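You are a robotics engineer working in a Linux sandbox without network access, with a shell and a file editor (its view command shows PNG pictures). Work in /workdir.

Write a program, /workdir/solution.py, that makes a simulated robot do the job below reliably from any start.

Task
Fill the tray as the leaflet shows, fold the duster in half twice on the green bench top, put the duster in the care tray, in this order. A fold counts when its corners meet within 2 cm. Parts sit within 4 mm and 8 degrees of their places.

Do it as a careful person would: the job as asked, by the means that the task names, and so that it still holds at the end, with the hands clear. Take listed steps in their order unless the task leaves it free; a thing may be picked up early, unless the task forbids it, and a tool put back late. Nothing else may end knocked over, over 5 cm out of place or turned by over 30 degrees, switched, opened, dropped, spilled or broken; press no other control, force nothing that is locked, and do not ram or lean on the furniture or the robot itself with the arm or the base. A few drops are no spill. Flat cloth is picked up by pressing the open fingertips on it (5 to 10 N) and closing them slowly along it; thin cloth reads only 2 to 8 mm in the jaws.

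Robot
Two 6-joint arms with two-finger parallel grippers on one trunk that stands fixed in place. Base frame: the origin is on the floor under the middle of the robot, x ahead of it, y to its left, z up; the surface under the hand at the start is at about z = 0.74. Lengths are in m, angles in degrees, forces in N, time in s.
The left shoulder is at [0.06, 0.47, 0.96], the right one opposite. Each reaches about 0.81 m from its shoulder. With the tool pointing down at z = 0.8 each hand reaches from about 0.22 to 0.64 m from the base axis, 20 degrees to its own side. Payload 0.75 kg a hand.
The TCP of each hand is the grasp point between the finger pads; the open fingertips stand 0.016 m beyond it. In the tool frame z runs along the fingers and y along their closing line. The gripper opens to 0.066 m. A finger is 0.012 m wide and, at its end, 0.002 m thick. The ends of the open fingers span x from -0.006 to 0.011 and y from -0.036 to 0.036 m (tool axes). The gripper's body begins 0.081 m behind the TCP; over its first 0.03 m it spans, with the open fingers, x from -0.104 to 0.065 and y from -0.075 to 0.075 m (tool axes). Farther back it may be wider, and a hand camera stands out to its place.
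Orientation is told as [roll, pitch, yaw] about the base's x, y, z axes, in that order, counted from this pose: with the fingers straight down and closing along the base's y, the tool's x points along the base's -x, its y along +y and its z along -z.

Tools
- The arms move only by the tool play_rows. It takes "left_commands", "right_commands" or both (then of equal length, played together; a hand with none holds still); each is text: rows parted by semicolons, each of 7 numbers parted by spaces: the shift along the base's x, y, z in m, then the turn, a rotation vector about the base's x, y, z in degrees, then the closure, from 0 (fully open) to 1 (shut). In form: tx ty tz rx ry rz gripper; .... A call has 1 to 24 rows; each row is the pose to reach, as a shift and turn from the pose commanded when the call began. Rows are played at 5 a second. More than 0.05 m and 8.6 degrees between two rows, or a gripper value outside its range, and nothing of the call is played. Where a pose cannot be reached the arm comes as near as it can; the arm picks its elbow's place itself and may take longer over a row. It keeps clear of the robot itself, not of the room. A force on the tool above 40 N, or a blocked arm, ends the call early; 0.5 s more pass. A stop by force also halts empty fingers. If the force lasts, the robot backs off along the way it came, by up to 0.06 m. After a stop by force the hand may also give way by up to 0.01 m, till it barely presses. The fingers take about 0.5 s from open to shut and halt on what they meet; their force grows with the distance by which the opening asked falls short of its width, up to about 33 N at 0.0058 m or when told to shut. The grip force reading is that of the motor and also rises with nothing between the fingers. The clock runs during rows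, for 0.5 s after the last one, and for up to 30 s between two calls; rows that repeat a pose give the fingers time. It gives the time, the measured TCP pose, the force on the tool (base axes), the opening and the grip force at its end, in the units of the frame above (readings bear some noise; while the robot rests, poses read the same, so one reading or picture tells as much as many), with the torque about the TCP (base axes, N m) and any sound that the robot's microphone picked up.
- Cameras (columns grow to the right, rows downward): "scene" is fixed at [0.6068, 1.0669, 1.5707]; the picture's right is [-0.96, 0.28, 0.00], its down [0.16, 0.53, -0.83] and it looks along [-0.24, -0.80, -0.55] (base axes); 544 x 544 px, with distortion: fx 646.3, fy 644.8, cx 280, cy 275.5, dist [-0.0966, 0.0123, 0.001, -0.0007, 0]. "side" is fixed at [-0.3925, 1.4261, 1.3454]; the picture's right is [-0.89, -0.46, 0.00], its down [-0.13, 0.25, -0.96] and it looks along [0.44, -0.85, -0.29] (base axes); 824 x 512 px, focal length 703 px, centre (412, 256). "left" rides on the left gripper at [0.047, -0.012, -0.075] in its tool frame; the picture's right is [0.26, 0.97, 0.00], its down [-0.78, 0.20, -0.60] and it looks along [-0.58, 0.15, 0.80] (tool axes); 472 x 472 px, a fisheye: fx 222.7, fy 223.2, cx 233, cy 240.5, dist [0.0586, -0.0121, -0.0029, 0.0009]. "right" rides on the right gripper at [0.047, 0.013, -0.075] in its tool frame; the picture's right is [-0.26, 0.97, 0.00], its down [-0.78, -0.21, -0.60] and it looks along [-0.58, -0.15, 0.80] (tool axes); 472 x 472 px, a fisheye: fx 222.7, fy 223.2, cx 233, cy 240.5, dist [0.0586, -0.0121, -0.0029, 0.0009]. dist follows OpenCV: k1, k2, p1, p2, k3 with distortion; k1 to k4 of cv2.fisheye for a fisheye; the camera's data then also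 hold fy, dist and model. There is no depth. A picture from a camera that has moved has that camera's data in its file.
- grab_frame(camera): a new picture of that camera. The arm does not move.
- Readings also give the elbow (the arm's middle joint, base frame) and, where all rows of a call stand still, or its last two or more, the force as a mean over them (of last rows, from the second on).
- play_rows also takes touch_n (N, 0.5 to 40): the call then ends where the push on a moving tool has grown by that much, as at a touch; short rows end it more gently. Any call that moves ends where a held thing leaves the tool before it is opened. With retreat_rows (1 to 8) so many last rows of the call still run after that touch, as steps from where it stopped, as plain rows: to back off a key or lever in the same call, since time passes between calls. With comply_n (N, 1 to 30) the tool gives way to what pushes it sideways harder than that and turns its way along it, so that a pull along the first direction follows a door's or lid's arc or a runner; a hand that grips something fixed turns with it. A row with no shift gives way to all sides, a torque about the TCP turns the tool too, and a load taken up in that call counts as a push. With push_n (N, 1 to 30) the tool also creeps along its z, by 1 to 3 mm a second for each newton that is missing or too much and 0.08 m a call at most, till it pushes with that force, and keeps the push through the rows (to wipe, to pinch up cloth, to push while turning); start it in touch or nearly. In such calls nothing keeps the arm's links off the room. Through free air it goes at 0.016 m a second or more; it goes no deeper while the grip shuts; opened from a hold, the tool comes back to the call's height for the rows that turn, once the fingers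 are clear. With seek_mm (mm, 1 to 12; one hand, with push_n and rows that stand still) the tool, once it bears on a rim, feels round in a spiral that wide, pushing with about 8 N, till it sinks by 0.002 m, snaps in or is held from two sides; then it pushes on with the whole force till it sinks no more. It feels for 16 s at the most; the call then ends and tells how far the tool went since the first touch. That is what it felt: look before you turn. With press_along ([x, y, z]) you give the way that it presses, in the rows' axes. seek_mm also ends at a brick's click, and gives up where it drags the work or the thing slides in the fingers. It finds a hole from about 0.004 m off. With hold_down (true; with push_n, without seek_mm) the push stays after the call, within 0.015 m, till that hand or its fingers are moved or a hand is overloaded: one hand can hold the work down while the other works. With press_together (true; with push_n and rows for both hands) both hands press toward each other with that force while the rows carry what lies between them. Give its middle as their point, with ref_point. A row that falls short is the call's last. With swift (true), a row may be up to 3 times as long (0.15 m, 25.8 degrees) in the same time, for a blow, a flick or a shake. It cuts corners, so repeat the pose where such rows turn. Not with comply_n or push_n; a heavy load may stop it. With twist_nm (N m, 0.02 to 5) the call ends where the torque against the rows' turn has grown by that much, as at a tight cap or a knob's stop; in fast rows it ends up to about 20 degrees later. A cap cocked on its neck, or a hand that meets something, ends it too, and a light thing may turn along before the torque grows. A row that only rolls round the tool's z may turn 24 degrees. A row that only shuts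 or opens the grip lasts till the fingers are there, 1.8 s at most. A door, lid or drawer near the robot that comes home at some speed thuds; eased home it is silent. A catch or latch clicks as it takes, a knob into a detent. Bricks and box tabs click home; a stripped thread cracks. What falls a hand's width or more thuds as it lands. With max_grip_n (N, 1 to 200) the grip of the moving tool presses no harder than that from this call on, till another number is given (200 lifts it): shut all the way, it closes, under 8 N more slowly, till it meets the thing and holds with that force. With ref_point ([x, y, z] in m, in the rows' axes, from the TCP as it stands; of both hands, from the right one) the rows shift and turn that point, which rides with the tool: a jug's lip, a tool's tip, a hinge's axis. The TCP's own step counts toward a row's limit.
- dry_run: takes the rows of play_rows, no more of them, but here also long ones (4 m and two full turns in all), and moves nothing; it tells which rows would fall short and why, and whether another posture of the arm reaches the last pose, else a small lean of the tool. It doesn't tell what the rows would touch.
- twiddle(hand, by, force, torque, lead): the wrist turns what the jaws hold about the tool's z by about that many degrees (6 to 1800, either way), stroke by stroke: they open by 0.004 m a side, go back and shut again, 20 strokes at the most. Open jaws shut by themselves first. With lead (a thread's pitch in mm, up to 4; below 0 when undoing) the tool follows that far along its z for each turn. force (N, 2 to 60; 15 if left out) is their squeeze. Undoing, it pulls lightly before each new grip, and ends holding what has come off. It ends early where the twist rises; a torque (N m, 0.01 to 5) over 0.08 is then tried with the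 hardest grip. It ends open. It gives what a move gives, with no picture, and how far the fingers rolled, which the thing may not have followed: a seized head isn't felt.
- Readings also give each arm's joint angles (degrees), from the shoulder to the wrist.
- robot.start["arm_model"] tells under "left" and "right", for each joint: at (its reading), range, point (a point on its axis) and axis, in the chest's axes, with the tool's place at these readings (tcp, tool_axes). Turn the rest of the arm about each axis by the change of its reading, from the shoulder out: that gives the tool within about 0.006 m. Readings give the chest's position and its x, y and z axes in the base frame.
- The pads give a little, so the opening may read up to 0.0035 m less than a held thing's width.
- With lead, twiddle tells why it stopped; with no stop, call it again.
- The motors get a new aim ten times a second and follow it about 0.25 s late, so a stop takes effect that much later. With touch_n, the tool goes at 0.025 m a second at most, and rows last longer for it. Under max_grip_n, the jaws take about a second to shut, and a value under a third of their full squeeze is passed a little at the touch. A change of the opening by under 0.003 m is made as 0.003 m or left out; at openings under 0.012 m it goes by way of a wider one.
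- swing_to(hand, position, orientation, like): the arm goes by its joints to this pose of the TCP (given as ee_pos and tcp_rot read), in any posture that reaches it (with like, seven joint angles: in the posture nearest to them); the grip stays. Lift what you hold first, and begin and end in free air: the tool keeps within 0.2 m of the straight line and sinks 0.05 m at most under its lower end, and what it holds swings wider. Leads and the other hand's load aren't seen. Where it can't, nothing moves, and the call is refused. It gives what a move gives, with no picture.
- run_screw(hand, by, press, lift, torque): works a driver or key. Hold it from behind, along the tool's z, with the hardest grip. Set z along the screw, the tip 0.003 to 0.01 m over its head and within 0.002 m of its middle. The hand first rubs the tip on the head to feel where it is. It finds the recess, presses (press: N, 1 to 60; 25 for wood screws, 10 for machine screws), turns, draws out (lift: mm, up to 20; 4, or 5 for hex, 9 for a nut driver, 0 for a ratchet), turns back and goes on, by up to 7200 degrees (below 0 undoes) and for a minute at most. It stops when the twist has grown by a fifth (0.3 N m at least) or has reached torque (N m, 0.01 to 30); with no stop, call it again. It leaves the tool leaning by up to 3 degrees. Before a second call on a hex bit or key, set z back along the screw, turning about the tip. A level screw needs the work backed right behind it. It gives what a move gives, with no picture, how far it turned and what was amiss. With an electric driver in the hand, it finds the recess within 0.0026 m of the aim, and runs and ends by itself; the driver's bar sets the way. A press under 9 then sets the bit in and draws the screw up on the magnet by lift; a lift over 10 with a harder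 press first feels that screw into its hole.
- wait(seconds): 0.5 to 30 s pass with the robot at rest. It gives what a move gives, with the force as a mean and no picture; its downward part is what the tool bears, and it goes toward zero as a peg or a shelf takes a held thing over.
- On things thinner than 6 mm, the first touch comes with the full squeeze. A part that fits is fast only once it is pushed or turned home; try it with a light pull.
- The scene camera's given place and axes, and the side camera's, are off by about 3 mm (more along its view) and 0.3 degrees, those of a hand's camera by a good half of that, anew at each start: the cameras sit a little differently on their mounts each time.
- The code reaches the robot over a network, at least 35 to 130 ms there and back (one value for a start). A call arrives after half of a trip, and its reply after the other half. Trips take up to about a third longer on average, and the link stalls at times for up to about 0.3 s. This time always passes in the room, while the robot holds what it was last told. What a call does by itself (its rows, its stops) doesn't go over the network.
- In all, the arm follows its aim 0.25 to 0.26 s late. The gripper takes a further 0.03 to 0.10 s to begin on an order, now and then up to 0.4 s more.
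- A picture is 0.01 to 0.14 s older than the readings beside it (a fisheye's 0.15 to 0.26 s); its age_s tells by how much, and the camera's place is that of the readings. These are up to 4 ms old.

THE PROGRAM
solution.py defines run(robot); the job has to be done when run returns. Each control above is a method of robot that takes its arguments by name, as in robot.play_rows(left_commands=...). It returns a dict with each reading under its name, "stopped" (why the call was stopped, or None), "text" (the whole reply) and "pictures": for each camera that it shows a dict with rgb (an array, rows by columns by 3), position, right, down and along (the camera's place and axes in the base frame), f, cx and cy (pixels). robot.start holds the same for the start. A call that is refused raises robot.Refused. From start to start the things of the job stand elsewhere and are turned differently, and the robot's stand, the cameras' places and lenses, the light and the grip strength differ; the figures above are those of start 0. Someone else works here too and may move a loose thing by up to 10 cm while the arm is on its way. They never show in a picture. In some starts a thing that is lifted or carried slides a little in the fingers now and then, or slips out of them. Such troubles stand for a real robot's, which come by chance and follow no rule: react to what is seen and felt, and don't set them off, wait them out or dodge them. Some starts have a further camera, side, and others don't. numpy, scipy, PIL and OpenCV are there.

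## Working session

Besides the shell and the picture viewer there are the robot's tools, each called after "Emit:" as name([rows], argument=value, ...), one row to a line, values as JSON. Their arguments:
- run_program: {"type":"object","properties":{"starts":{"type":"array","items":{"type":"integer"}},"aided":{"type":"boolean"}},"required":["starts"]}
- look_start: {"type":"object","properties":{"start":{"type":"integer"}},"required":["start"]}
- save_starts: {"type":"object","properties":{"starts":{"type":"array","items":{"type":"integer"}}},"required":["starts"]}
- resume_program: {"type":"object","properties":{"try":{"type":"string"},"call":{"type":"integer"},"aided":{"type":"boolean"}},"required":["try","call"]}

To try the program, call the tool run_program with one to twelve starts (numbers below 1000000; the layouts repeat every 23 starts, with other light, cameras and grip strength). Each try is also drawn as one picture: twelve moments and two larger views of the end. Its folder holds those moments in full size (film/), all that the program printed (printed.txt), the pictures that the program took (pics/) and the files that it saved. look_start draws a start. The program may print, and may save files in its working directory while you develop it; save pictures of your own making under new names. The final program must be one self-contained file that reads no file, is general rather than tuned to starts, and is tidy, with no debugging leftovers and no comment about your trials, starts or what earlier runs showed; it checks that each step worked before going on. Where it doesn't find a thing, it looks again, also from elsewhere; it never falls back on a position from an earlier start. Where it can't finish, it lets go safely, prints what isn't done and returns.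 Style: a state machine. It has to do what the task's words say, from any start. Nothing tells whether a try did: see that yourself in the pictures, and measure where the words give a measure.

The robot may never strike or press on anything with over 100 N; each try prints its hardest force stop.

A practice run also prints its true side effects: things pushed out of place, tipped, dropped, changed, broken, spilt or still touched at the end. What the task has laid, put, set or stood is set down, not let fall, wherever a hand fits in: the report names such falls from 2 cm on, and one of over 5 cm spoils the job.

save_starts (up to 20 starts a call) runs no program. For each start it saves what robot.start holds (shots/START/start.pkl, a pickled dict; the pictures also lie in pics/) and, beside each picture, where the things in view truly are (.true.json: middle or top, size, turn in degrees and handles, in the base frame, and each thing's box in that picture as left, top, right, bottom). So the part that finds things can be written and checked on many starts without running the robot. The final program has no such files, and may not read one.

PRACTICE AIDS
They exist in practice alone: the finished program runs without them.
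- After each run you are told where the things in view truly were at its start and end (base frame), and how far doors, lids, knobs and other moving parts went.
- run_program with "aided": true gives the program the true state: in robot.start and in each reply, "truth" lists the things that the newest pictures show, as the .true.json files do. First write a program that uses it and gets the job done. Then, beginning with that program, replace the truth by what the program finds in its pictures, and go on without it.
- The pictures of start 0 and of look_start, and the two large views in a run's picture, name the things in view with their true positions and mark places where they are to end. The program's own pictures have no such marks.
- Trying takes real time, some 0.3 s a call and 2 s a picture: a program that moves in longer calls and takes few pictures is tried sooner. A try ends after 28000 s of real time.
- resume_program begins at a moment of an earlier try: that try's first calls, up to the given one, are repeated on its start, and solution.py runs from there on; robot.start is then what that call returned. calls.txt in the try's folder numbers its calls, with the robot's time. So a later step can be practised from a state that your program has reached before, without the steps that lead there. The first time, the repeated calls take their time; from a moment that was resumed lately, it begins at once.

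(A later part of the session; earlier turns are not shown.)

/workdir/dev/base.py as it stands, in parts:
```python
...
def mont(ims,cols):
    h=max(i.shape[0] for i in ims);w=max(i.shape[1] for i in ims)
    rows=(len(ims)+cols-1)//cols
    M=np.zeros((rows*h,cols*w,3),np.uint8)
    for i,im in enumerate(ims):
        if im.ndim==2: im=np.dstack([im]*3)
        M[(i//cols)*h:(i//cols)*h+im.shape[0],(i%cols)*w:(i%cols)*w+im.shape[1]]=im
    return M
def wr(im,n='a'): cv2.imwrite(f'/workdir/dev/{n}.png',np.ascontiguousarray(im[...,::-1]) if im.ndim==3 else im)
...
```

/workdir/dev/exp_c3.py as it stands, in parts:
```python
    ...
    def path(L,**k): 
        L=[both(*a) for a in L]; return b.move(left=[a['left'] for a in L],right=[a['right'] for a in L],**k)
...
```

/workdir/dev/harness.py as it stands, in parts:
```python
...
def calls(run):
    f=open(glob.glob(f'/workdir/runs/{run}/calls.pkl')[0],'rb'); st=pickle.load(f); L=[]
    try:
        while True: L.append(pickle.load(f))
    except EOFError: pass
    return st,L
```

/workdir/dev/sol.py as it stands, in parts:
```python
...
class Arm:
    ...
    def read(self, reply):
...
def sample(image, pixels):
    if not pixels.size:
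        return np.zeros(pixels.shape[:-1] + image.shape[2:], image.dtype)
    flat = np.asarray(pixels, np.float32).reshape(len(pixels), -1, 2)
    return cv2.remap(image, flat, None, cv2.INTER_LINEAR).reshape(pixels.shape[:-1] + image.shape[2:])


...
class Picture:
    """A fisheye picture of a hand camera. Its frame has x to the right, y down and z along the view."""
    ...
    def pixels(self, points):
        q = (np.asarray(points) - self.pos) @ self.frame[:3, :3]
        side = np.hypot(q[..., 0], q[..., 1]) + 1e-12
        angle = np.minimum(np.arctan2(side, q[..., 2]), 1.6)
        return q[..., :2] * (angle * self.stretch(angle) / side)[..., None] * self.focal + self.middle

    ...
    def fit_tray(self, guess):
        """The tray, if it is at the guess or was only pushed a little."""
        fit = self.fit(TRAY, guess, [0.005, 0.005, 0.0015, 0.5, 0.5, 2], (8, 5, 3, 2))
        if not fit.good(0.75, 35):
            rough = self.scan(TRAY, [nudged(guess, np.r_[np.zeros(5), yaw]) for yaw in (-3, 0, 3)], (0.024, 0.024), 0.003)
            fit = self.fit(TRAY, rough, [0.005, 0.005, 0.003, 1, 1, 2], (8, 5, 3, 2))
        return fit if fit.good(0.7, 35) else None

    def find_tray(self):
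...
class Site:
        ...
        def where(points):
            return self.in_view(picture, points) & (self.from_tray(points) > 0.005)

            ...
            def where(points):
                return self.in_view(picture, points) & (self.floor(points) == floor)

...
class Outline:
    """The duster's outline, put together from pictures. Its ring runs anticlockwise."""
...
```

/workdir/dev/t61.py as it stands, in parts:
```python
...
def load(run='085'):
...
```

```bash
cd /workdir; sed -n 1,215p src/s2_body.py
```

```text
# ---------------------------------------------------------------- pictures

def sample(image, pixels):
    if not pixels.size:
        return np.zeros(pixels.shape[:-1] + image.shape[2:], image.dtype)
    flat = np.asarray(pixels, np.float32).reshape(len(pixels), -1, 2)
    return cv2.remap(image, flat, None, cv2.INTER_LINEAR).reshape(pixels.shape[:-1] + image.shape[2:])


class Fit:
    """A thing's pose as a picture shows it. root and rest are the picture's evidence: |root @ step - rest| is least."""

    def __init__(self, shape, frame, root, rest, found, share):
        self.shape, self.frame, self.root, self.rest, self.found, self.share = shape, frame, root, rest, found, share
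        self.rate = 0.0

    @property
    def pos(self):
        return self.frame[:3, 3]

    def good(self, share=0.55, found=20):
        return self.share >= share and self.found >= found


class Picture:
    """A fisheye picture of a hand camera. Its frame has x to the right, y down and z along the view."""

    def __init__(self, shot, arm):
        self.rgb = shot["rgb"].astype(np.float32)
        self.focal = np.array([shot["f"], shot["fy"]])
        self.middle = np.array([shot["cx"], shot["cy"]])
        self.bend = np.array(shot["dist"], float)
        axes = Rotation.from_matrix(np.array([shot["right"], shot["down"], shot["along"]]).T).as_matrix()
        self.mount = shifted(inverse(arm.reading) @ pose(shot["position"], axes), arm.camera_shift)
        self.arm, self.reading, self.joints, self.width = arm, arm.reading, arm.joints, arm.width
        self.place(arm.pose)
        self.tones = self.colour_tones()
        self.maps = {}
        self.open = np.zeros(self.rgb.shape[:2], np.uint8)
        cv2.circle(self.open, tuple(self.middle.astype(int)), int(1.15 * self.focal[0]), 1, -1)
        self.open[int(0.88 * len(self.open)):] = self.open[:3] = self.open[:, :3] = self.open[:, -3:] = 0
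        self.whole = self.open.copy()
        fingers = Fingers(self.width)
        for points in fingers.both(fingers.WEDGE) + fingers.both(fingers.KNUCKLE):
            self.hide(apply(self.hand, points))
        self.clear = self.open.copy()

    def colour_tones(self):
        logs = np.log(cv2.GaussianBlur(self.rgb, (0, 0), 0.8) + 8)
        tones = np.dstack([logs[..., 0] - logs[..., 1], logs[..., 2] - logs[..., 1], logs[..., 1]])
        few = tones[::4, ::4].reshape(-1, 3)
        green = few[(few[:, 0] < -0.1) & (few[:, 1] < 0.03) & (few[:, 1] > -0.35) & (few[:, 2] > 4.2)]
        if len(green) > 1500 or (self.arm.bench_tone is None and len(green)):
            self.arm.bench_tone = np.r_[np.median(green[:, :2], axis=0), np.percentile(green[:, 2], 70)].astype(np.float32)
        doubt = np.interp(logs[..., :2].max(axis=2), np.log([252, 260]), [0.1, 0.16]).astype(np.float32)
        return np.dstack([tones if self.arm.bench_tone is None else tones - self.arm.bench_tone, doubt])

    def like(self, colour):
        if colour not in self.maps:
            self.maps[colour] = likeness(self.tones, colour)
        return self.maps[colour]

    def place(self, hand):
        """Takes the picture as made with the TCP at this pose."""
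        self.hand = hand
        self.frame = hand @ self.mount
        self.pos = self.frame[:3, 3]

    def stretch(self, angle):
        return np.polyval(np.r_[self.bend[::-1], 1.0], angle * angle)

    def pixels(self, points):
        q = (np.asarray(points) - self.pos) @ self.frame[:3, :3]
        side = np.hypot(q[..., 0], q[..., 1]) + 1e-12
        angle = np.minimum(np.arctan2(side, q[..., 2]), 1.6)
        return q[..., :2] * (angle * self.stretch(angle) / side)[..., None] * self.focal + self.middle

    def rays(self, pixels):
        m = (np.asarray(pixels, float) - self.middle) / self.focal
        angle = radius = np.linalg.norm(m, axis=-1) + 1e-12
        for _ in range(5):
            angle = radius / self.stretch(angle)
        q = np.concatenate([m * (np.sin(angle) / radius)[..., None], np.cos(angle)[..., None]], axis=-1)
        return q @ self.frame[:3, :3].T

    def ground(self, pixels, height=0.0):
        """Where these pixels' rays are so high above the bench."""
        rays = self.rays(pixels)
        return self.pos + rays * ((BENCH_Z + height - self.pos[2]) / np.minimum(rays[..., 2], -0.05))[..., None]

    def hide(self, points):
        """Leaves out of account what the convex hull of these points covers."""
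        way = unit(points - self.pos)
        view = unit(way.mean(axis=0))
        side = unit(np.cross(view, self.frame[:3, 0] + [0, 0, 0.1]))
        flat = way @ np.array([side, np.cross(view, side)]).T / np.maximum(way @ view, 0.05)[:, None]
        hull = points[cv2.convexHull(flat.astype(np.float32), returnPoints=False)[:, 0]]
        outline = hull[:, None] + (np.roll(hull, -1, axis=0) - hull)[:, None] * np.linspace(0, 1, 8)[:, None]
        outline = [self.pixels(outline.reshape(-1, 3)).round().astype(np.int32)]
        cv2.fillPoly(self.open, outline, 0)
        cv2.polylines(self.open, outline, True, 0, 5)

    def sees(self, points):
        return sample(self.open, self.pixels(np.atleast_2d(points))) > 0

    def match(self, edges, reach, mask):
        """Looks for each edge within reach (px) of where it should be: its pixel, its normal and whether it is there."""
        pixels = self.pixels(edges.points)
        tangent = unit(self.pixels(edges.points + 1e-4 * edges.tangents) - pixels)
        normal = tangent[:, ::-1] * [1, -1]
        normal *= np.sign(((self.pixels(edges.points + 1e-4 * edges.across) - pixels) * normal).sum(1))[:, None]
        steps = np.arange(-reach - 3.5, reach + 3.6, 0.5)
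        line = pixels[:, None] + steps[:, None] * normal[:, None]
        profile = sum(sample(self.rgb, line + side * tangent[:, None]) for side in (-1, 0, 1)) / 3
        change = np.linalg.norm(profile[:, 7:-3] - profile[:, 3:-7], axis=2)
        tones, clear, steps = sample(self.tones, line), sample(mask, line) > 0, steps[5:-5]
        before, after = tones[:, :-10], tones[:, 10:]
        known = (edges.after != ANY)[:, None]
        fitting = likeness(before, edges.before[:, None]) * np.where(
            known, likeness(after, edges.after[:, None]), 1 - 0.8 * likeness(after, edges.before[:, None]))
        peak = (change >= np.roll(change, 1, axis=1)) & (change >= np.roll(change, -1, axis=1))
        score = np.minimum(change, 20 + 0.2 * change) * (0.15 + fitting) * peak * clear[:, 5:-5] * np.exp(-0.5 * (steps / reach) ** 2)
        best = score[:, 2:-2].argmax(axis=1) + 2
        rows, near = np.arange(len(best))[:, None], best[:, None] + np.arange(-2, 3)
        weight = change[rows, near] - change[rows, near].min(axis=1, keepdims=True) + 1e-6
        shift = (weight * steps[near]).sum(axis=1) / weight.sum(axis=1)
        return pixels + shift[:, None] * normal, normal, score[rows[:, 0], best] > 3.5

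    def fit(self, shape, guess, spread, reaches=(4, 3, 2), mask=None):
        """Lays the shape's edges on the picture's. spread: how far off the guess may be, in its own axes."""
        mask = self.open if mask is None else mask
        frame, spread = guess, np.array(spread, float)
        prior = np.kron(np.eye(2), guess[:3, :3].T) / spread[:, None]
        for reach in reaches:
            edges = shape.edges(apply(inverse(frame), self.pos))
            edges = edges.only(sample(mask, self.pixels(apply(frame, edges.points))) > 0)
            if len(edges.points) < 10:
                break
            targets, normals, there = self.match(edges.moved(frame), reach, mask)
            if there.sum() < 8:
                break
            own, targets, normals = edges.points[there], targets[there], normals[there]
            for _ in range(3):
                points = apply(frame, own)
                moved = self.pixels(points + 1e-5 * np.vstack([np.zeros(3), np.eye(3)])[:, None])
                miss = ((targets - moved[0]) * normals).sum(axis=1)
                slope = ((moved[1:] - moved[0]) * normals).sum(axis=2).T / 1e-5
                slope = np.hstack([slope, np.radians(np.cross(points - frame[:3, 3], slope))])
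                weight = 1 / np.sqrt(1 + (3 * miss / reach) ** 2) / (0.12 * np.sqrt(len(miss)))
                step = np.linalg.lstsq(np.vstack([slope * weight[:, None], prior]),
                                       np.r_[miss * weight, prior @ offset(frame, guess)], rcond=None)[0]
                frame, miss = nudged(frame, step), miss - slope @ step
        else:
            basis, root = np.linalg.qr(slope * weight[:, None])
            found = int((np.abs(miss) < 1.0).sum())
            return Fit(shape, frame, root, basis.T @ (miss * weight), found, found / len(there))
        return Fit(shape, guess, np.zeros((6, 6)), np.zeros(6), 0, 0.0)

    def camera_shift(self):
        """How far the camera sits off its stated place, as the open fingers show it; None if they don't."""
        fit = self.fit(Fingers(self.width), self.hand, [0.003] * 3 + [0.01] * 3, (10, 6, 3, 2), self.whole)
        return self.arm.camera_shift - apply(inverse(self.hand), fit.pos) if fit.good(0.75) else None

    def rate(self, shape, frame, shifts, margin, ground="bench"):
        """How well the colours on both sides of its edges suit the shape at each of these shifts."""
        edges = shape.edges(apply(inverse(frame), self.pos)).moved(frame)
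        edges = edges.only(slice(None, None, len(edges.points) // 60 + 1))
        across = unit(np.cross(edges.tangents, edges.points - self.pos))
        across *= margin * np.sign((across * edges.across).sum(axis=1))[:, None]
        first, second = (self.pixels(edges.points + side * across + shifts[:, None]) for side in (-1, 1))
        before, after = sample(self.tones, first), sample(self.tones, second)
        beyond = np.maximum(likeness(after, COLOUR[ground]) * (shape is not BENCH), 0.5 - 0.5 * likeness(after, edges.before))
        suits = likeness(before, edges.before) * np.where(edges.after == ANY, beyond, likeness(after, edges.after))
        clear = (sample(self.open, first) > 0) & (sample(self.open, second) > 0)
        return (suits * clear).sum(axis=1) / (0.75 * clear.sum(axis=1) + 0.25 * len(across))

    def fit_part(self, part, guess, slack, ground="bench"):
        fit = self.fit(part, guess, slack)
        fit.rate = self.rate(part, fit.frame, np.zeros((1, 3)), max(0.0015, 2 * dist(fit.pos, self.pos) / self.focal[0]), ground)[0]
        return fit

    def search(self, part, stances, where, slack, ground="bench"):
        """All parts of a kind that the picture shows, best first.

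        stances: the poses to try, at x = y = 0; where: tells for points on the bench whether to look there."""
        rows, columns = np.nonzero(((self.like(part.key_colour) > 0.4) & (self.open > 0))[::2, ::2])
        candidates = []
        for stance in stances:
            key = apply(stance, UP * part.key_height)
            seeds = self.ground(np.c_[columns, rows] * 2, key[2] - BENCH_Z)[:, :2] - key[:2]
            seeds = seeds[where(seeds)]
            tiles = np.floor(seeds / 0.05)
            for tile in np.unique(tiles, axis=0):
                some = seeds[(tiles == tile).all(axis=1)]
                low, high = some.min(axis=0) - 0.008, some.max(axis=0) + 0.008
                frame = shifted(stance, np.r_[(low + high) / 2, 0])
                margin = max(0.002, 2 * dist(frame[:3, 3], self.pos) / self.focal[0])
                grid = np.stack(np.meshgrid(*(np.arange(-h, h, margin) for h in (high - low) / 2), [0.0]), axis=-1).reshape(-1, 3)
                rates = self.rate(part, frame, grid, margin, ground)
                candidates.append((rates.max(), shifted(frame, grid[rates.argmax()])))
        fits = []
        for rate, frame in sorted(candidates, key=lambda c: -c[0])[:8]:
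            middle = apply(frame, UP * part.height / 2)
            if rate > 0.7 * part.least and all(dist(middle, apply(f.frame, UP * part.height / 2)) > 1.8 * part.radius for f in fits):
                fit = self.fit_part(part, frame, slack, ground)
                if fit.good(0.45) and fit.rate > part.least:
                    fits.append(fit)
        return sorted(fits, key=lambda f: -f.rate * f.share)

    def scan(self, shape, frames, reach, step):
        """The best rated pose of a large shape, among these frames shifted by up to reach in x and y."""
        grid = np.stack(np.meshgrid(*(np.arange(-r, r + 1e-6, step) for r in reach), [0.0]), axis=-1).reshape(-1, 3)
        rates = np.array([self.rate(shape, frame, grid, step) for frame in frames])
```

```bash
cd /workdir; sed -n 215,474p src/s2_body.py; cat src/s3_site.py
```

```text
        rates = np.array([self.rate(shape, frame, grid, step) for frame in frames])
        which, where = np.unravel_index(rates.argmax(), rates.shape)
        return shifted(frames[which], grid[where])

    def fit_tray(self, guess):
        """The tray, if it is at the guess or was only pushed a little."""
        fit = self.fit(TRAY, guess, [0.005, 0.005, 0.0015, 0.5, 0.5, 2], (8, 5, 3, 2))
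        if not fit.good(0.75, 35):
            rough = self.scan(TRAY, [nudged(guess, np.r_[np.zeros(5), yaw]) for yaw in (-3, 0, 3)], (0.024, 0.024), 0.003)
            fit = self.fit(TRAY, rough, [0.005, 0.005, 0.003, 1, 1, 2], (8, 5, 3, 2))
        return fit if fit.good(0.7, 35) else None

    def find_tray(self):
        rows, columns = np.nonzero(((self.like(COLOUR["wood"]) > 0.5) & (self.open > 0))[::4, ::4])
        spots = self.ground(np.c_[columns, rows] * 4, 0.01)
        spots = spots[(spots[:, 0] > 0.25) & (spots[:, 0] < 0.62) & (np.abs(spots[:, 1] - self.pos[1]) < 0.4)]
        if len(spots) < 60:
            return None
        frames = [pose(at(np.median(spots, axis=0)), turn(UP * yaw)) for yaw in range(-24, 25, 6)]
        rough = self.scan(TRAY, frames, (0.14, 0.14), 0.014)
        rough = self.scan(TRAY, [nudged(rough, np.r_[np.zeros(5), yaw]) for yaw in (-4, -2, 0, 2, 4)], (0.018, 0.018), 0.006)
        fit = self.fit(TRAY, rough, [0.01, 0.01, 0.01, 4, 4, 3], (10, 8, 6, 4, 3, 2))
        return fit if fit.good(0.6, 50) else None

    def find_bench_edge(self):
        """The x of the bench's front edge, abreast of the camera; None if it doesn't show."""
        frames = [pose(at((0.25, self.pos[1])), turn(UP * yaw)) for yaw in range(-12, 13, 2)]
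        fit = self.fit(BENCH, self.scan(BENCH, frames, (0.12, 0), 0.005), [0.01, 1e-4, 1e-4, 0.01, 0.01, 3], (6, 4, 2))
        return fit.pos[0] if fit.good(0.6, 30) else None


# ---------------------------------------------------------------- calibration

class Mark:
    """A thing at rest on the bench."""

    def __init__(self, shape, frame):
        self.shape = shape
        self.frame = pose(at(frame[:3, 3]), turn(UP * heading(frame[:3, 0])))
        self.first = self.frame
        self.quality = 0.0

    @property
    def pos(self):
        return self.frame[:3, 3]


class Atlas:
    """Fits the arms' models and the things' places together, so that all pictures of resting things agree."""

    JITTER = np.array([0.0007] * 3 + [0.15] * 3)     # what the arms' models leave unexplained
    GATE = 30

    def __init__(self, arms):
        self.arms = arms
        self.terms = len(Arm.SPREAD)
        self.marks, self.views = [], []
        self.doubt = np.diag(np.tile(Arm.SPREAD, 2) ** 2)

    def hand(self, view):
        correction, slope = view["arm"].correction(view["joints"])
        return correction @ view["reading"], slope

    def evidence(self, view, sightings):
        """For each sighting: its misses, and their slopes by all unknowns and by the hand's pose."""
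        hand, by_terms = self.hand(view)
        camera = hand @ view["mount"]
        first = self.terms * self.arms.index(view["arm"])
        for mark, seen, root, rest in sightings:
            seen, root = camera @ seen, root @ np.kron(np.eye(2), camera[:3, :3].T)
            by_hand = -root.copy()
            by_hand[:, 3:] -= root[:, :3] @ np.radians(np.cross(np.eye(3), seen[:3, 3] - hand[:3, 3])).T
            slope = np.zeros((6, len(self.doubt)))
            slope[:, first:first + self.terms] = by_hand @ by_terms
            place = 2 * self.terms + 3 * self.marks.index(mark)
            slope[:, place:place + 3] = root[:, [0, 1, 5]]
            yield root @ offset(seen, mark.frame) - rest, slope, by_hand * self.JITTER

    def solve(self, rounds):
        for _ in range(rounds):
            loose = [[0.1, 0.1, 0.01 if isinstance(mark.shape, Round) else 10] for mark in self.marks]
            spread = np.concatenate([Arm.SPREAD] * 2 + loose)
            state = np.concatenate([arm.errors for arm in self.arms] + [offset(m.first, m.frame)[[0, 1, 5]] for m in self.marks])
            normal, pull = np.diag(1 / spread ** 2), -state / spread ** 2
            for view in self.views:
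                if view["sightings"]:
                    miss, slope, jitter = (np.concatenate(c) for c in zip(*self.evidence(view, view["sightings"])))
                    weight = np.linalg.inv(np.diag(np.repeat(view["distrust"], 6)) + jitter @ jitter.T)
                    normal, pull = normal + slope.T @ weight @ slope, pull - slope.T @ weight @ miss
                    view["last"] = miss, slope, weight
            self.doubt = np.linalg.inv(normal)
            step = self.doubt @ pull
            for view in self.views:
                if view["sightings"]:
                    miss, slope, weight = view["last"]
                    left = (weight @ (miss + slope @ step)).reshape(-1, 6) * np.array(view["distrust"])[:, None]
                    view["distrust"] = list(1 + (left ** 2).sum(axis=1) / 6)
            for i, arm in enumerate(self.arms):
                arm.errors = arm.errors + step[i * self.terms:(i + 1) * self.terms]
            for mark, (x, y, yaw) in zip(self.marks, step[2 * self.terms:].reshape(-1, 3)):
                mark.frame = nudged(mark.frame, np.array([x, y, 0, 0, 0, yaw]))

    def surprise(self, view, sighting):
        miss, slope, jitter = next(self.evidence(view, [sighting]))
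        return miss @ np.linalg.solve(np.eye(6) + jitter @ jitter.T + slope @ self.doubt @ slope.T, miss)

    def add(self, picture, fits, known):
        """Takes in a picture's fits and gives the mark of each: one of the known ones, or a new one.

        The picture and the fits are moved to where the models now put them."""
        view = dict(arm=picture.arm, joints=picture.joints, reading=picture.reading, mount=picture.mount, sightings=[], distrust=[])
        self.views.append(view)
        to_camera, axes = inverse(picture.frame), np.kron(np.eye(2), picture.frame[:3, :3])
        marks = {}
        for batch in ([f for f in fits if f.shape is not STICK], [f for f in fits if f.shape is STICK]):
            for fit in batch:
                seen = (to_camera @ fit.frame, fit.root @ axes, fit.rest)
                rated = [(self.surprise(view, (m, *seen)), m) for m in known if m.shape is fit.shape and m not in marks.values()]
                surprise, mark = min(rated, key=lambda r: r[0], default=(np.inf, None))
                if surprise > self.GATE:
                    mark = Mark(fit.shape, self.hand(view)[0] @ picture.mount @ seen[0])
                    self.marks.append(mark)
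                    self.doubt = np.pad(self.doubt, (0, 3))
                mark.quality, marks[fit] = max(mark.quality, fit.rate * fit.share), mark
                view["sightings"].append((mark, *seen))
                view["distrust"].append(1.0)
            if batch:
                self.solve(3 if len(self.views) < 12 else 1)
        picture.place(self.hand(view)[0])
        for fit in fits:
            fit.frame = picture.frame @ to_camera @ fit.frame
        return [marks[fit] for fit in fits]


# ---------------------------------------------------------------- motion

class Body:
    """Moves both arms. All poses are true ones, as far as the arms' models know them."""

    def __init__(self, robot):
        self.robot, self.clock = robot, 0.0
        self.left, self.right = Arm("left", robot.start), Arm("right", robot.start)
        self.arms = (self.left, self.right)

    def call(self, control, **arguments):
        try:
            reply = getattr(self.robot, control)(**arguments)
        except self.robot.Refused as refusal:
            raise Setback(f"{control} was refused: {refusal}")
        if "left_ee_pos" in reply:
            self.clock = reply["clock"]
            for arm in self.arms:
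                arm.read(reply)
        return reply

    def picture(self, arm):
        return Picture(self.call("grab_frame", camera=arm.side)["pictures"][arm.side], arm)

    def play(self, paths, step=0.048, swing=8.3, rest=0, **options):
        """Takes each arm through its (read pose, opening) pairs, all in step; tells why they ended early, if they did."""
        legs = {arm: [(arm.reading, arm.aim_width)] + [(arm.eased(frame), width) for frame, width in path] for arm, path in paths.items()}
        rows = {arm: [] for arm in paths}
        for i in range(len(next(iter(paths.values())))):
            steps = {arm: offset(legs[arm][i][0], legs[arm][i + 1][0]) for arm in paths}
            count = int(max(max(dist(s[:3], 0) / step, dist(s[3:], 0) / swing) for s in steps.values())) + 1
            for arm in paths:
                (frame, width), last_width = legs[arm][i], legs[arm][i + 1][1]
                rows[arm] += [(nudged(frame, share * steps[arm]), width + share * (last_width - width)) for share in np.arange(1, count + 1) / count]
        return self.send({arm: steps + steps[-1:] * rest for arm, steps in rows.items()}, options)

    def send(self, rows, options):
        """Plays the rows in as many calls as it takes. A row that the arm just fails to reach is passed over."""
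        origin = {arm: arm.reading for arm in rows}
        for first in range(0, len(next(iter(rows.values()))), 24):
            commands = {}
            for arm, steps in rows.items():
                steps = steps[first:first + 24]
                numbers = [np.r_[offset(origin[arm], frame), np.clip(1 - width / FULL_OPEN, 0, 1)] for frame, width in steps]
                commands[arm.side + "_commands"] = ";".join(" ".join(f"{x:.5f}" for x in row) for row in numbers)
                origin[arm], arm.aim_width = steps[-1]
            reply = self.call("play_rows", **commands, **options)
            short = "; ".join(f"{key}: {why}" for key, why in reply.items() if "out of reach" in key)
            misses = np.array(re.findall(r"row (\d+):.*?short by ([\d.]+) m and ([\d.]+) degrees", short), float)
            if len(misses) and not reply["stopped"] and (misses[:, 1:] < [0.015, 2]).all():
                return self.play({arm: steps[first + int(misses[:, 0].max()):] for arm, steps in rows.items()}, **options)
            if reply["stopped"] or short:
                return reply["stopped"] or short
        return None

    def move(self, paths, step=0.04, swing=8.0, **options):
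        """Takes each arm through its waypoints. A waypoint is a pose, or a pose and an opening."""
        legs = {arm: [] for arm in paths}
        for arm, waypoints in paths.items():
            joints, width = arm.joints, arm.aim_width
            for waypoint in waypoints:
                target, width = waypoint if isinstance(waypoint, tuple) else (waypoint, width)
                frame, joints = arm.as_read(target, joints)
                legs[arm].append((frame, width))
        return self.play(legs, step, swing, **options)

    def go(self, paths, **options):
        """A move that has to come to its end."""
        stop = self.move(paths, **options)
        if stop:
            raise Setback(stop)

    def shift(self, steps, **options):
        """Plays steps as they are, counted from the present command."""
        return self.play({arm: [(nudged(arm.reading, np.r_[step, 0, 0, 0][:6]), arm.aim_width) for step in rows]
                          for arm, rows in steps.items()}, **options)

    def grip(self, widths, rest=1, **options):
        return self.play({arm: [(arm.reading, width)] * (1 + rest) for arm, width in widths.items()}, **options)

    def travel(self, arm, target, width=FULL_OPEN, level=0.145):
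        """Takes an empty hand up, across and down."""
        self.go({arm: [raised(arm.pose, level), (raised(target, level), width), target]}, rest=1)

    def park(self, arm):
        """Takes a hand out of the other one's way."""
        side = np.sign(arm.shoulder[1])
        place = tool(at((0.33, 0.47 * side), 0.24))
        if dist(arm.pos, place[:3, 3]) > 0.05:
            self.travel(arm, place)

    def unwind(self, arm):
        """Lifts an empty hand, and brings an arm whose wrist has turned over or is at its end back into its usual posture."""
        self.move({arm: [raised(arm.pose, 0.17), (raised(arm.pose, 0.17), FULL_OPEN)]}, step=0.025, rest=1)
        if arm.joints[4] < 5 or abs(arm.joints[3]) > 110 or not arm.bends_to(raised(arm.pose, 0.17)):
            for _ in range(3):
                self.shift({arm: [raised(arm.pose, 0.17)[:3, 3] - arm.pos]})
            outward = arm.azimuth(arm.pos)
            spot = at(arm.shoulder + 0.4 * along(outward), 0.25)
            self.call("swing_to", hand=arm.side, position=spot.tolist(), orientation=[0, 0, outward], like=arm.posture)

    def other(self, arm):
        return self.left if arm is self.right else self.right

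    def can_reach(self, arm, target):
        step = offset(arm.reading, arm.as_read(target, arm.joints)[0])
        row = " ".join(f"{x:.5f}" for x in np.r_[step, 1 - arm.aim_width / FULL_OPEN])
        return "every row is in reach" in self.call("dry_run", **{arm.side + "_commands": row})

    def come_down(self, arm, target, within=0.0008, tries=6):
        """Comes to the target from above, and again till it is hit.

        Friction leaves the same rest each time if every joint comes from the same side."""
        out = along(arm.azimuth(arm.pos))
        aside = np.r_[0.006 * out + 0.006 * np.cross(UP, out), -2.5 * out + 3 * UP]
        for attempt in range(tries):
            miss = offset(arm.pose, target)
            if attempt and dist(miss[:2], 0) < within + 0.0001 * attempt and abs(miss[2]) < 0.0025:
                break
            miss = offset(arm.reading, arm.as_read(target, arm.joints)[0]) * (0.8 if attempt > 1 else 1)
            course = [(0.6, 0.024), (1, 0.036), (1, 0.036), (0.6, 0.03), (0.25, 0.024), (0, 0.018), (0, 0.012), (0, 0.008), (0, 0.004), (0, 0)]
            first = max(1, int(np.ceil(max(dist(miss[:3], 0) / 0.02, dist(miss[3:], 0) / 4))))
            rows = [np.r_[0, 0, rise, 0, 0, 0] + aside * share + miss for share, rise in course]
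            stop = self.shift({arm: [rows[0] * (i + 1) / first for i in range(first)] + rows[1:]})
            if stop:
                raise Setback(stop)


# ---------------------------------------------------------------- the bench

LYING = turn([0, 90, 0])          # lays a part on its side, with its top toward x


class Load:
    """A part in a hand: its frame is in the tool's, with y along the closing line."""

    def __init__(self, arm, part, frame, width):
        self.arm, self.part, self.frame, self.width = arm, part, frame, width
        self.opening = min(FULL_OPEN, width + 0.026)
        self.lying = False        # whether it is held so that it cannot be stood up

    @property
    def pose(self):
        return self.arm.pose @ self.frame

    @property
    def gripped(self):
        return self.arm.width > self.part.radius

    def hand_for(self, frame):
        return frame @ inverse(self.frame)


class Site:
    """What the hand cameras have shown of the bench."""

    CELLS = np.stack(np.meshgrid(np.arange(0.2, 0.8, 0.01), np.arange(-0.8, 0.66, 0.01)), axis=-1).reshape(-1, 2)
    CLOTH_HEIGHT = 0.065

    def __init__(self, body):
        self.body, self.atlas = body, Atlas(body.arms)
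        self.bare = np.zeros(len(self.CELLS), bool)
        self.yellow = np.zeros(len(self.CELLS), bool)
        self.parts = []           # the marks of the parts that are still on the bench
        self.tray = None
        self.tray_touched = False
        self.tray_seen = None     # the tray's frame in the last picture
        self.steps = list(range(len(TRAY.POCKETS)))   # the leaflet's steps that are still to do
        self.load = None
        self.stowed = False       # whether the duster has been taken to the tray

    @property
    def wanted(self):
        """The parts that should be on the bench."""
        return [TRAY.POCKETS[step][0] for step in self.steps[bool(self.load):]]

    @property
    def filled(self):
        return [step for step in range(len(TRAY.POCKETS)) if step not in self.steps]

    def view_tray(self, x=0.0, yaw=0.0):
        """Has the right hand look down on the tray, from higher up if it is no longer where it was; gives the picture."""
        for y, height in ((0, 0.19), (0.06, 0.27), (-0.06, 0.27)):
            self.body.travel(self.body.right, self.tray.frame @ tool([x, y, height], yaw, 20))
            picture, _ = self.look(self.body.right, hunt=True)
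            if self.tray_seen is not None:
                return picture
        raise Setback("the tray is not in sight")

    def look(self, arm, hunt=False):
        """Takes a picture and notes what it shows; gives it and the marks of the parts in it."""
        picture = self.body.picture(arm)
        if self.load and self.load.arm is arm:
            self.see_load(picture)
        tray = self.see_tray(picture, hunt)
        fits = self.see_parts(picture)
        known = self.parts + ([self.tray] if self.tray and not self.tray_touched else [])
        everything = fits + ([tray] if tray else [])
        marks = dict(zip(everything, self.atlas.add(picture, everything, known)))
        self.tray_seen = tray and tray.frame
        if tray:
            self.tray, self.tray_touched = marks[tray], False
        seen = [marks[fit] for fit in fits]
        self.parts = seen + [m for m in self.parts if m not in seen and not self.is_gone(m, picture, seen)]
        self.see_ground(picture)
        return picture, seen

    def see_load(self, picture):
        load = self.load
        guess = picture.hand @ load.frame
        fit = picture.fit(load.part, guess, [0.002, 0.0005, 0.002, 0.6, 2, 0.01], (5, 3, 2))
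        if not fit.good(0.7):
            slid = [nudged(guess, np.r_[-drop * UP, 0, 0, 0]) @ pose(UP * load.part.grip, turn([0, lean, 0])) @ pose(-UP * load.part.grip)
                    for drop in (0, 0.006, 0.012) for lean in (-16, -8, 0, 8, 16)]
            others = [picture.fit(load.part, frame, [0.004, 0.0005, 0.004, 0.6, 6, 0.01], (10, 7, 5, 3, 2)) for frame in slid]
            fit = max([fit] + others, key=lambda f: f.share)
        if fit.good():
            load.frame = inverse(picture.hand) @ fit.frame
        picture.hide(apply(picture.hand @ load.frame, load.part.hull()))

    def see_tray(self, picture, hunt):
        fit = None
        if self.tray and dist(self.tray.pos[:2], picture.pos[:2]) < 0.3:
            shown = picture.open.copy()
            for step in self.filled:
                picture.hide(apply(self.tray.frame @ TRAY.seat(step), TRAY.POCKETS[step][0].hull()))
            fit = picture.fit_tray(self.tray.frame)
            picture.open = shown
        return fit or (picture.find_tray() if hunt else None)

    @staticmethod
    def in_view(picture, points):
        near = np.linalg.norm(points - picture.pos[:2], axis=1) < min(0.3, 1.5 * (picture.pos[2] - BENCH_Z))
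        return near & (points[:, 0] > 0.2) & (points[:, 0] < 0.7)

    def see_parts(self, picture):
        def where(points):
            return self.in_view(picture, points) & (self.from_tray(points) > 0.005)

        wanted = self.wanted
        slack = [0.004, 0.004, 0.004, 3, 3, 0.01]
        found = [fit for part in PARTS if part in wanted for fit in picture.search(part, [pose(at((0, 0)))], where, slack)
                 if fit.good(0.65 if part is CORK else 0.6)]
        again = [picture.fit_part(m.shape, m.frame, slack) for m in self.parts if where(m.pos[None, :2])[0]]
        found = [fit for fit in found + [f for f in again if f.good(0.65) and f.rate > 0.35] if tilt(fit.frame) < 12]
        fits = []
        for fit in sorted(found, key=lambda f: -f.rate * f.share):
            apart = all(dist(fit.pos, f.pos) > 0.8 * (fit.shape.radius + f.shape.radius) for f in fits)
            if apart and sum(f.shape is fit.shape for f in fits) < wanted.count(fit.shape):
                fits.append(fit)
        return fits

    def floor(self, points):
        """How high above the bench a thing rests at these points (x, y)."""
        x = (points - self.tray.pos[:2]) @ self.tray.frame[:2, 0]
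        return np.where(self.from_tray(points) > 0, 0, np.where(x > TRAY.INSERT_FROM, TRAY.INSERT_TOP, TRAY.FLOOR))

    def find_fallen(self, picture, part, guess=None):
        """The frame of such a part that lies on its side or stands astray in the tray; None if none shows.

        Where its colours don't give it away, its edges may do so at a guessed frame."""
        fits = []
        for floor, ground in ((0, "bench"), (TRAY.FLOOR, "lit wood"), (TRAY.INSERT_TOP, "black")):
            def where(points):
                return self.in_view(picture, points) & (self.floor(points) == floor)

            leans = (0, 18, -18) if floor and part is BOTTLE else (0,)
            lying = [pose(at((0, 0), floor + part.radius + abs(lean) / 2000), turn(UP * yaw) @ turn([0, 90 - lean, 0])) @ pose(-UP * part.height / 2)
                     for yaw in range(0, 360, 20) for lean in leans]
            slack, reverse = [0.003, 0.005, 0.005, 8, 5, 0.01], pose(2 * UP * part.key_height, turn([180, 0, 0]))
            for fit in picture.search(part.lit(), lying, where, slack, ground):
                fits += [fit, picture.fit_part(fit.shape, fit.frame @ reverse, slack, ground)]
            if floor:
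                standing = [pose(at((0, 0), height)) for height in {floor, TRAY.FLOOR}]
                fits += [fit for shape in (part, part.lit()) for fit in picture.search(shape, standing, where, [0.004] * 3 + [8, 8, 0.01], ground)]
        others = [apply(self.tray.frame @ TRAY.seat(step), UP * TRAY.POCKETS[step][0].height / 2) for step in self.filled]
        others += [apply(mark.frame, UP * mark.shape.height / 2) for mark in self.parts]
        fits = [fit for fit in fits if fit.good() and fit.rate > 0.3 and all(dist(apply(fit.frame, UP * part.height / 2), other) > 0.02 for other in others)]
        if not fits and guess is not None:
            fits = [fit for fit in [picture.fit(part.lit(), guess, [0.005] * 3 + [8, 8, 0.01], (9, 6, 4, 3, 2))] if fit.good(0.75, 30)]
        if not fits:
            return None
        frame = max(fits, key=lambda fit: fit.rate * fit.share ** 4).frame
        if tilt(frame) < 45:
            floor = self.floor(frame[None, :2, 3])[0]
            height = min(floor, min(floor, TRAY.FLOOR), key=lambda level: abs(BENCH_Z + level - frame[2, 3]))
            return pose(picture.ground(picture.pixels(apply(frame, UP * part.height / 2)), height + part.height / 2) - UP * part.height / 2)
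        middle, lean = apply(frame, UP * part.height / 2), 90 - tilt(frame)
        lean *= part is BOTTLE and abs(lean) > 9 and self.floor(middle[None, :2])[0] > 0
        height = self.floor(middle[None, :2])[0] * (not lean) + part.radius + (TRAY.FLOOR + part.height / 2 * abs(np.sin(np.radians(lean)))) * bool(lean)
        middle = picture.ground(picture.pixels(middle), height)
        return pose(middle, turn(UP * heading(frame[:3, 2])) @ turn([0, 90 - lean, 0])) @ pose(-UP * part.height / 2)

    def is_gone(self, mark, picture, seen):
        if any(dist(mark.pos, m.pos) < mark.shape.radius + m.shape.radius + 0.005 for m in seen):
            return True
        axis = apply(mark.frame, UP * np.linspace(0.2, 0.9, 4)[:, None] * mark.shape.height)
        green = sample(picture.like(COLOUR["bench"]), picture.pixels(axis)) > 0.6
        return dist(mark.pos[:2], picture.pos[:2]) < 0.2 and picture.sees(axis).all() and green.all()

    def see_ground(self, picture):
        for mark in self.parts:
            picture.hide(apply(mark.frame, mark.shape.hull()))
        points = np.c_[self.CELLS, np.full(len(self.CELLS), BENCH_Z)]
        slant = np.linalg.norm(self.CELLS - picture.pos[:2], axis=1) / (picture.pos[2] - BENCH_Z)
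        shown, pixels = picture.sees(points), picture.pixels(points)
        bare, yellow = (sample(picture.like(COLOUR[name]), pixels) > 0.4 for name in ("bench", "cloth"))
        steep = shown & (slant < 0.7)
        self.bare[steep], self.yellow[steep] = bare[steep], yellow[steep]
        self.bare |= shown & bare & (slant < 1.5)
        self.yellow &= ~self.bare & (self.from_tray(self.CELLS) > 0.01)

    def from_tray(self, points):
        """How far these points (x, y) lie outside the tray."""
        if not self.tray:
            return np.ones(len(points))
        local = (points - self.tray.pos[:2]) @ self.tray.frame[:2, :2]
        return (np.abs(local) - TRAY.HALF).max(axis=1)

    def obstacles(self, but=None, seated=False):
        """Rows of x, y, radius and height; the parts in the tray count only if asked for."""
        parts = [[*m.pos[:2], m.shape.radius, m.shape.height] for m in self.parts if m is not but]
        for part, place, _, _ in [TRAY.POCKETS[step] for step in self.filled if seated]:
            parts.append([*apply(self.tray.frame, [*place, 0])[:2], part.radius, part.height + TRAY.FLOOR])
        cloth = [[*cell, -0.01, self.CLOTH_HEIGHT] for cell in self.CELLS[self.yellow]]
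        tray = [[*cell, 0.005, TRAY.HEIGHT] for cell in self.CELLS[np.abs(self.from_tray(self.CELLS) + 0.005) < 0.006]]
        return np.array(parts + cloth + tray + [[9, 9, 0, 0]])
```

```bash
cd /workdir; grep -n -A32 "^COLOUR\|^TONES" src/s1b_shapes.py | head -70; cat > dev/t82.py <<'E'
"""tones of the cloth and of the tray's floor in the confirm pictures"""
from t43 import *
np.set_printoptions(precision=2,suppress=True,linewidth=200)
out=[]
for d in sorted(sum((glob.glob('/workdir/runs/%s_*'%r) for r in sys.argv[1:]),[])):
    if not os.path.exists(d+'/cal.pkl'): continue
    ns=[(int(l.split()[0]),l.split('confirm')[1].strip()) for l in open(d+'/log.txt') if '  confirm ' in l]
    if not ns: continue
    st,L=calls(d[14:]); arms={h:Arm(h,st) for h in('left','right')}
    for h,(e,c) in pickle.load(open(d+'/cal.pkl','rb')).items(): arms[h].errors,arms[h].camera_shift=e,c
    tray=pickle.load(open(d+'/tray.pkl','rb'))
    for n,txt in ns:
        pics=[]
        for i,(name,k,rep) in enumerate(L[:n]):
            if 'left_ee_pos' in rep:
                for x in arms.values(): x.read(rep)
            if i>n-45 and name=='grab_frame' and k['camera']=='right':
                pics.append(Picture(rep['pictures'][k['camera']],arms[k['camera']])); c=np.array([t for t in rep['truth'] if t['name']=='duster'][0]['own_corners'])
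        pics=pics[-2:]; fit=pics[-1].fit_tray(tray) or pics[-1].find_tray(); T=fit.frame if fit else tray
        for p in pics: p.maps={}; p.arm=None
        out.append((d[14:]+':%d'%n,pics,T,c,txt))
pickle.dump(out,open('/workdir/dev/intray.pkl','wb')); print(len(out))
E
cd dev; time python3 t82.py 085 094 096
```

```text
7:COLOURS = {
8-    "bench": (-0.06, -0.02, 0.05, 0.0, -0.9, 0.25),
9-    "cloth": (0.27, -0.3, 0.36, -0.85, -0.9, 0.35),
10-    "lid": (0.25, 0.08, 0.35, -1.4, -0.7, 0.35),
11-    "brass": (0.25, 0.05, 0.28, -0.55, -1.1, 0.35),
12-    "mirror": (0.05, -0.22, 0.12, -0.52, -0.8, -0.2),
13-    "cork": (0.3, -0.1, 0.46, -0.28, -0.7, 0.3),
14-    "bevel": (0.3, -0.12, 0.46, -0.28, -0.9, 0.3),
15-    "flank": (0.2, -0.18, 0.48, -0.3, -1.2, 0.1),
16-    "paper": (0.2, 0.0, 0.64, -0.12, -1.45, -0.2),
17-    "wax": (0.23, 0.0, 0.34, -0.27, -0.5, 0.35),
18-    "blue": (-0.02, 0.22, -0.23, 0.45, -1.3, -0.3),
19-    "lit blue": (0.12, 0.2, -0.23, 0.47, -1.1, 0.3),
20-    "amber": (0.33, -0.19, 0.68, -0.5, -1.25, -0.5),
21-    "lit amber": (0.4, -0.15, 0.7, -0.45, -1.25, -0.3),
22-    "label": (0.07, -0.08, 0.22, 0.0, -0.55, 0.25),
23-    "lit label": (0.15, -0.02, 0.3, 0.08, -0.5, 0.5),
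24-    "glass": (-0.04, -0.07, 0.25, -0.14, -1.45, -0.4),
25-    "lit glass": (0.2, -0.1, 0.65, -0.35, -1.3, -0.3),
26-    "cap": (0.07, 0.0, 0.22, 0.09, -1.5, 0.1),
27-    "black": (0.12, 0.02, 0.24, 0.1, -1.8, -0.6),
28-    "wood": (0.29, 0.0, 0.42, -0.27, -0.6, 0.35),
29-    "lit wood": (0.27, 0.06, 0.38, -0.25, -0.6, 0.5),
30-}
31:COLOUR = {name: index for index, name in enumerate(COLOURS)}
32:COLOUR_TABLE = np.array(list(COLOURS.values()), np.float32).T
33-ANY = -1
34-
35-
36-def likeness(tones, colour):
37-    """From 0 to 1: how well these tones fit a surface (an index, or an array of them)."""
38-    red, blue, last_red, last_blue, low, high = COLOUR_TABLE[:, colour]
39-    span_red, span_blue, red, blue = last_red - red, last_blue - blue, tones[..., 0] - red, tones[..., 1] - blue
40-    share = np.clip((red * span_red + blue * span_blue) / (span_red ** 2 + span_blue ** 2), 0, 1)
41-    miss = (red - share * span_red) ** 2 + (blue - share * span_blue) ** 2
42-    return 1 / (1 + (miss / tones[..., 3].clip(0.1) ** 2 + (tones[..., 2] - np.clip(tones[..., 2], low, high)) ** 2 / 0.3 ** 2) ** 2)
43-
44-
45-class Edges:
46-    """Points on a thing's edges: each with its tangent, a direction across, and the surfaces before and after."""
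47-
48-    def __init__(self, pieces):
49-        columns = [[np.broadcast_to(c, np.shape(piece[0])[:2 if i < 3 else 1]) for i, c in enumerate(piece)] for piece in pieces]
50-        self.points, self.tangents, self.across, self.before, self.after = (np.concatenate(c) for c in zip(*columns))
51-
52-    def only(self, keep):
53-        return Edges([(self.points[keep], self.tangents[keep], self.across[keep], self.before[keep], self.after[keep])])
54-
55-    def moved(self, frame):
56-        rot = frame[:3, :3].T
57-        return Edges([(apply(frame, self.points), self.tangents @ rot, self.across @ rot, self.before, self.after)])
58-
59-
60-def straight(start, end, across, before, after, count):
61-    share = (np.arange(count)[:, None] + 0.5) / count
62-    return np.add(start, share * np.subtract(end, start)), unit(np.subtract(end, start)), np.array(across, float), before, after
63-
64-
23
real	0m9.438s
user	0m5.973s
sys	0m2.929s
```

```bash
cd /workdir/dev; cat > t83.py <<'E'
from t43 import *
np.set_printoptions(precision=2,suppress=True,linewidth=200)
ims=[]
for name,pics,T,c,txt in pickle.load(open('intray.pkl','rb')):
    o=Outline(pics,TRAY.FLOOR)
    if not o.found: print(name,'none'); continue
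    G=Outline.GRID+UP*TRAY.FLOOR; x,y=np.moveaxis((G[...,:2]-T[:2,3])@T[:2,:2],2,0)
    floor=(x<0.065)&(x>-0.145)&(np.abs(y)<0.108)
    inner=cv2.erode(o.mask,np.ones((9,9)))>0; outer=floor&(cv2.dilate(o.mask,np.ones((7,7)))==0)
    p=pics[-1]; t=sample(p.tones,p.pixels(G)); ok=sample(p.open,p.pixels(G))>0
    print(name,'cloth',np.median(t[inner&ok],0)[:3],'b',np.percentile(t[inner&ok][:,1],[1,99]),'floor',np.median(t[outer&ok],0)[:3],'b',np.percentile(t[outer&ok][:,1],[1,99]))
    b=np.where(ok,t[...,1],0); r,cc=np.nonzero(floor); sl=np.s_[r.min()-12:r.max()+12,cc.min()-12:cc.max()+12]
    im=cv2.applyColorMap(np.uint8(np.clip(-b[sl]*255,0,255)),cv2.COLORMAP_JET)[...,::-1].copy()
    im=cv2.resize(im,(250,250),interpolation=cv2.INTER_NEAREST); m=cv2.resize(o.mask[sl],(250,250),interpolation=cv2.INTER_NEAREST)
    cv2.drawContours(im,cv2.findContours(m,cv2.RETR_EXTERNAL,cv2.CHAIN_APPROX_NONE)[0],-1,(0,0,0),1)
    cv2.putText(im,name,(3,12),0,0.4,(255,255,255),1); ims.append(im)
wr(mont(ims,6))
E
python3 t83.py
```

```text
085_start37:589 cloth [ 0.34 -0.8   0.33] b [-0.87 -0.55] floor [ 0.33 -0.12  0.25] b [-0.17  0.03]
085_start38:595 cloth [ 0.39 -0.78  0.19] b [-0.85 -0.43] floor [ 0.36 -0.09  0.14] b [-0.15 -0.  ]
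085_start40:597 cloth [ 0.35 -0.96  0.36] b [-1.01 -0.74] floor [ 0.33 -0.25  0.3 ] b [-0.32 -0.17]
085_start42:579 cloth [ 0.38 -0.79  0.22] b [-0.84 -0.35] floor [ 0.36 -0.09  0.15] b [-0.16  0.01]
085_start44:578 cloth [ 0.36 -0.76  0.28] b [-0.84 -0.6 ] floor [ 0.34 -0.09  0.21] b [-0.14  0.03]
085_start46:594 cloth [ 0.3  -0.71  0.33] b [-0.85 -0.44] floor [ 0.31 -0.08  0.29] b [-0.16  0.11]
085_start47:593 cloth [ 0.34 -0.8   0.34] b [-0.89 -0.36] floor [ 0.33 -0.13  0.23] b [-0.17 -0.  ]
094_start103:958 cloth [ 0.35 -0.92  0.38] b [-0.99 -0.81] floor [ 0.33 -0.24  0.29] b [-0.31 -0.12]
094_start104:1210 cloth [ 0.35 -0.82  0.38] b [-0.88 -0.62] floor [ 0.33 -0.12  0.32] b [-0.17 -0.01]
094_start104:1228 cloth [ 0.35 -0.8   0.38] b [-0.87 -0.51] floor [ 0.33 -0.12  0.31] b [-0.17 -0.01]
094_start105:902 cloth [ 0.36 -0.74  0.18] b [-0.82 -0.56] floor [ 0.34 -0.06  0.17] b [-0.14  0.03]
094_start106:526 cloth [ 0.33 -0.82  0.33] b [-0.87 -0.64] floor [ 0.32 -0.1   0.31] b [-0.17  0.02]
094_start106:1147 cloth [ 0.34 -0.78  0.3 ] b [-0.89 -0.49] floor [ 0.32 -0.09  0.32] b [-0.17  0.02]
094_start108:919 cloth [ 0.38 -0.76  0.22] b [-0.85 -0.43] floor [ 0.36 -0.1   0.15] b [-0.15 -0.  ]
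094_start108:938 cloth [ 0.38 -0.76  0.22] b [-0.86 -0.42] floor [ 0.36 -0.09  0.16] b [-0.15 -0.01]
094_start111:812 cloth [ 0.37 -0.79  0.17] b [-0.85 -0.65] floor [ 0.35 -0.06  0.23] b [-0.14  0.02]
096_start124:337 cloth [ 0.33 -0.74  0.16] b [-0.82 -0.54] floor [ 0.32 -0.06  0.14] b [-0.17  0.04]Traceback (most recent call last):
  File "/workdir/dev/t83.py", line 13, in <module>
    im=cv2.applyColorMap(np.uint8(np.clip(-b[sl]*255,0,255)),cv2.COLORMAP_JET)[...,::-1].copy()
       ~~~~~~~~~~~~~~~~~~~~~~~~~~~~~~~~~~~~~~~~~~~~~~~~~~~~~~~~~~~~~~~~~~~~~~~^^^^^^^^^^
TypeError: 'NoneType' object is not subscriptable
```

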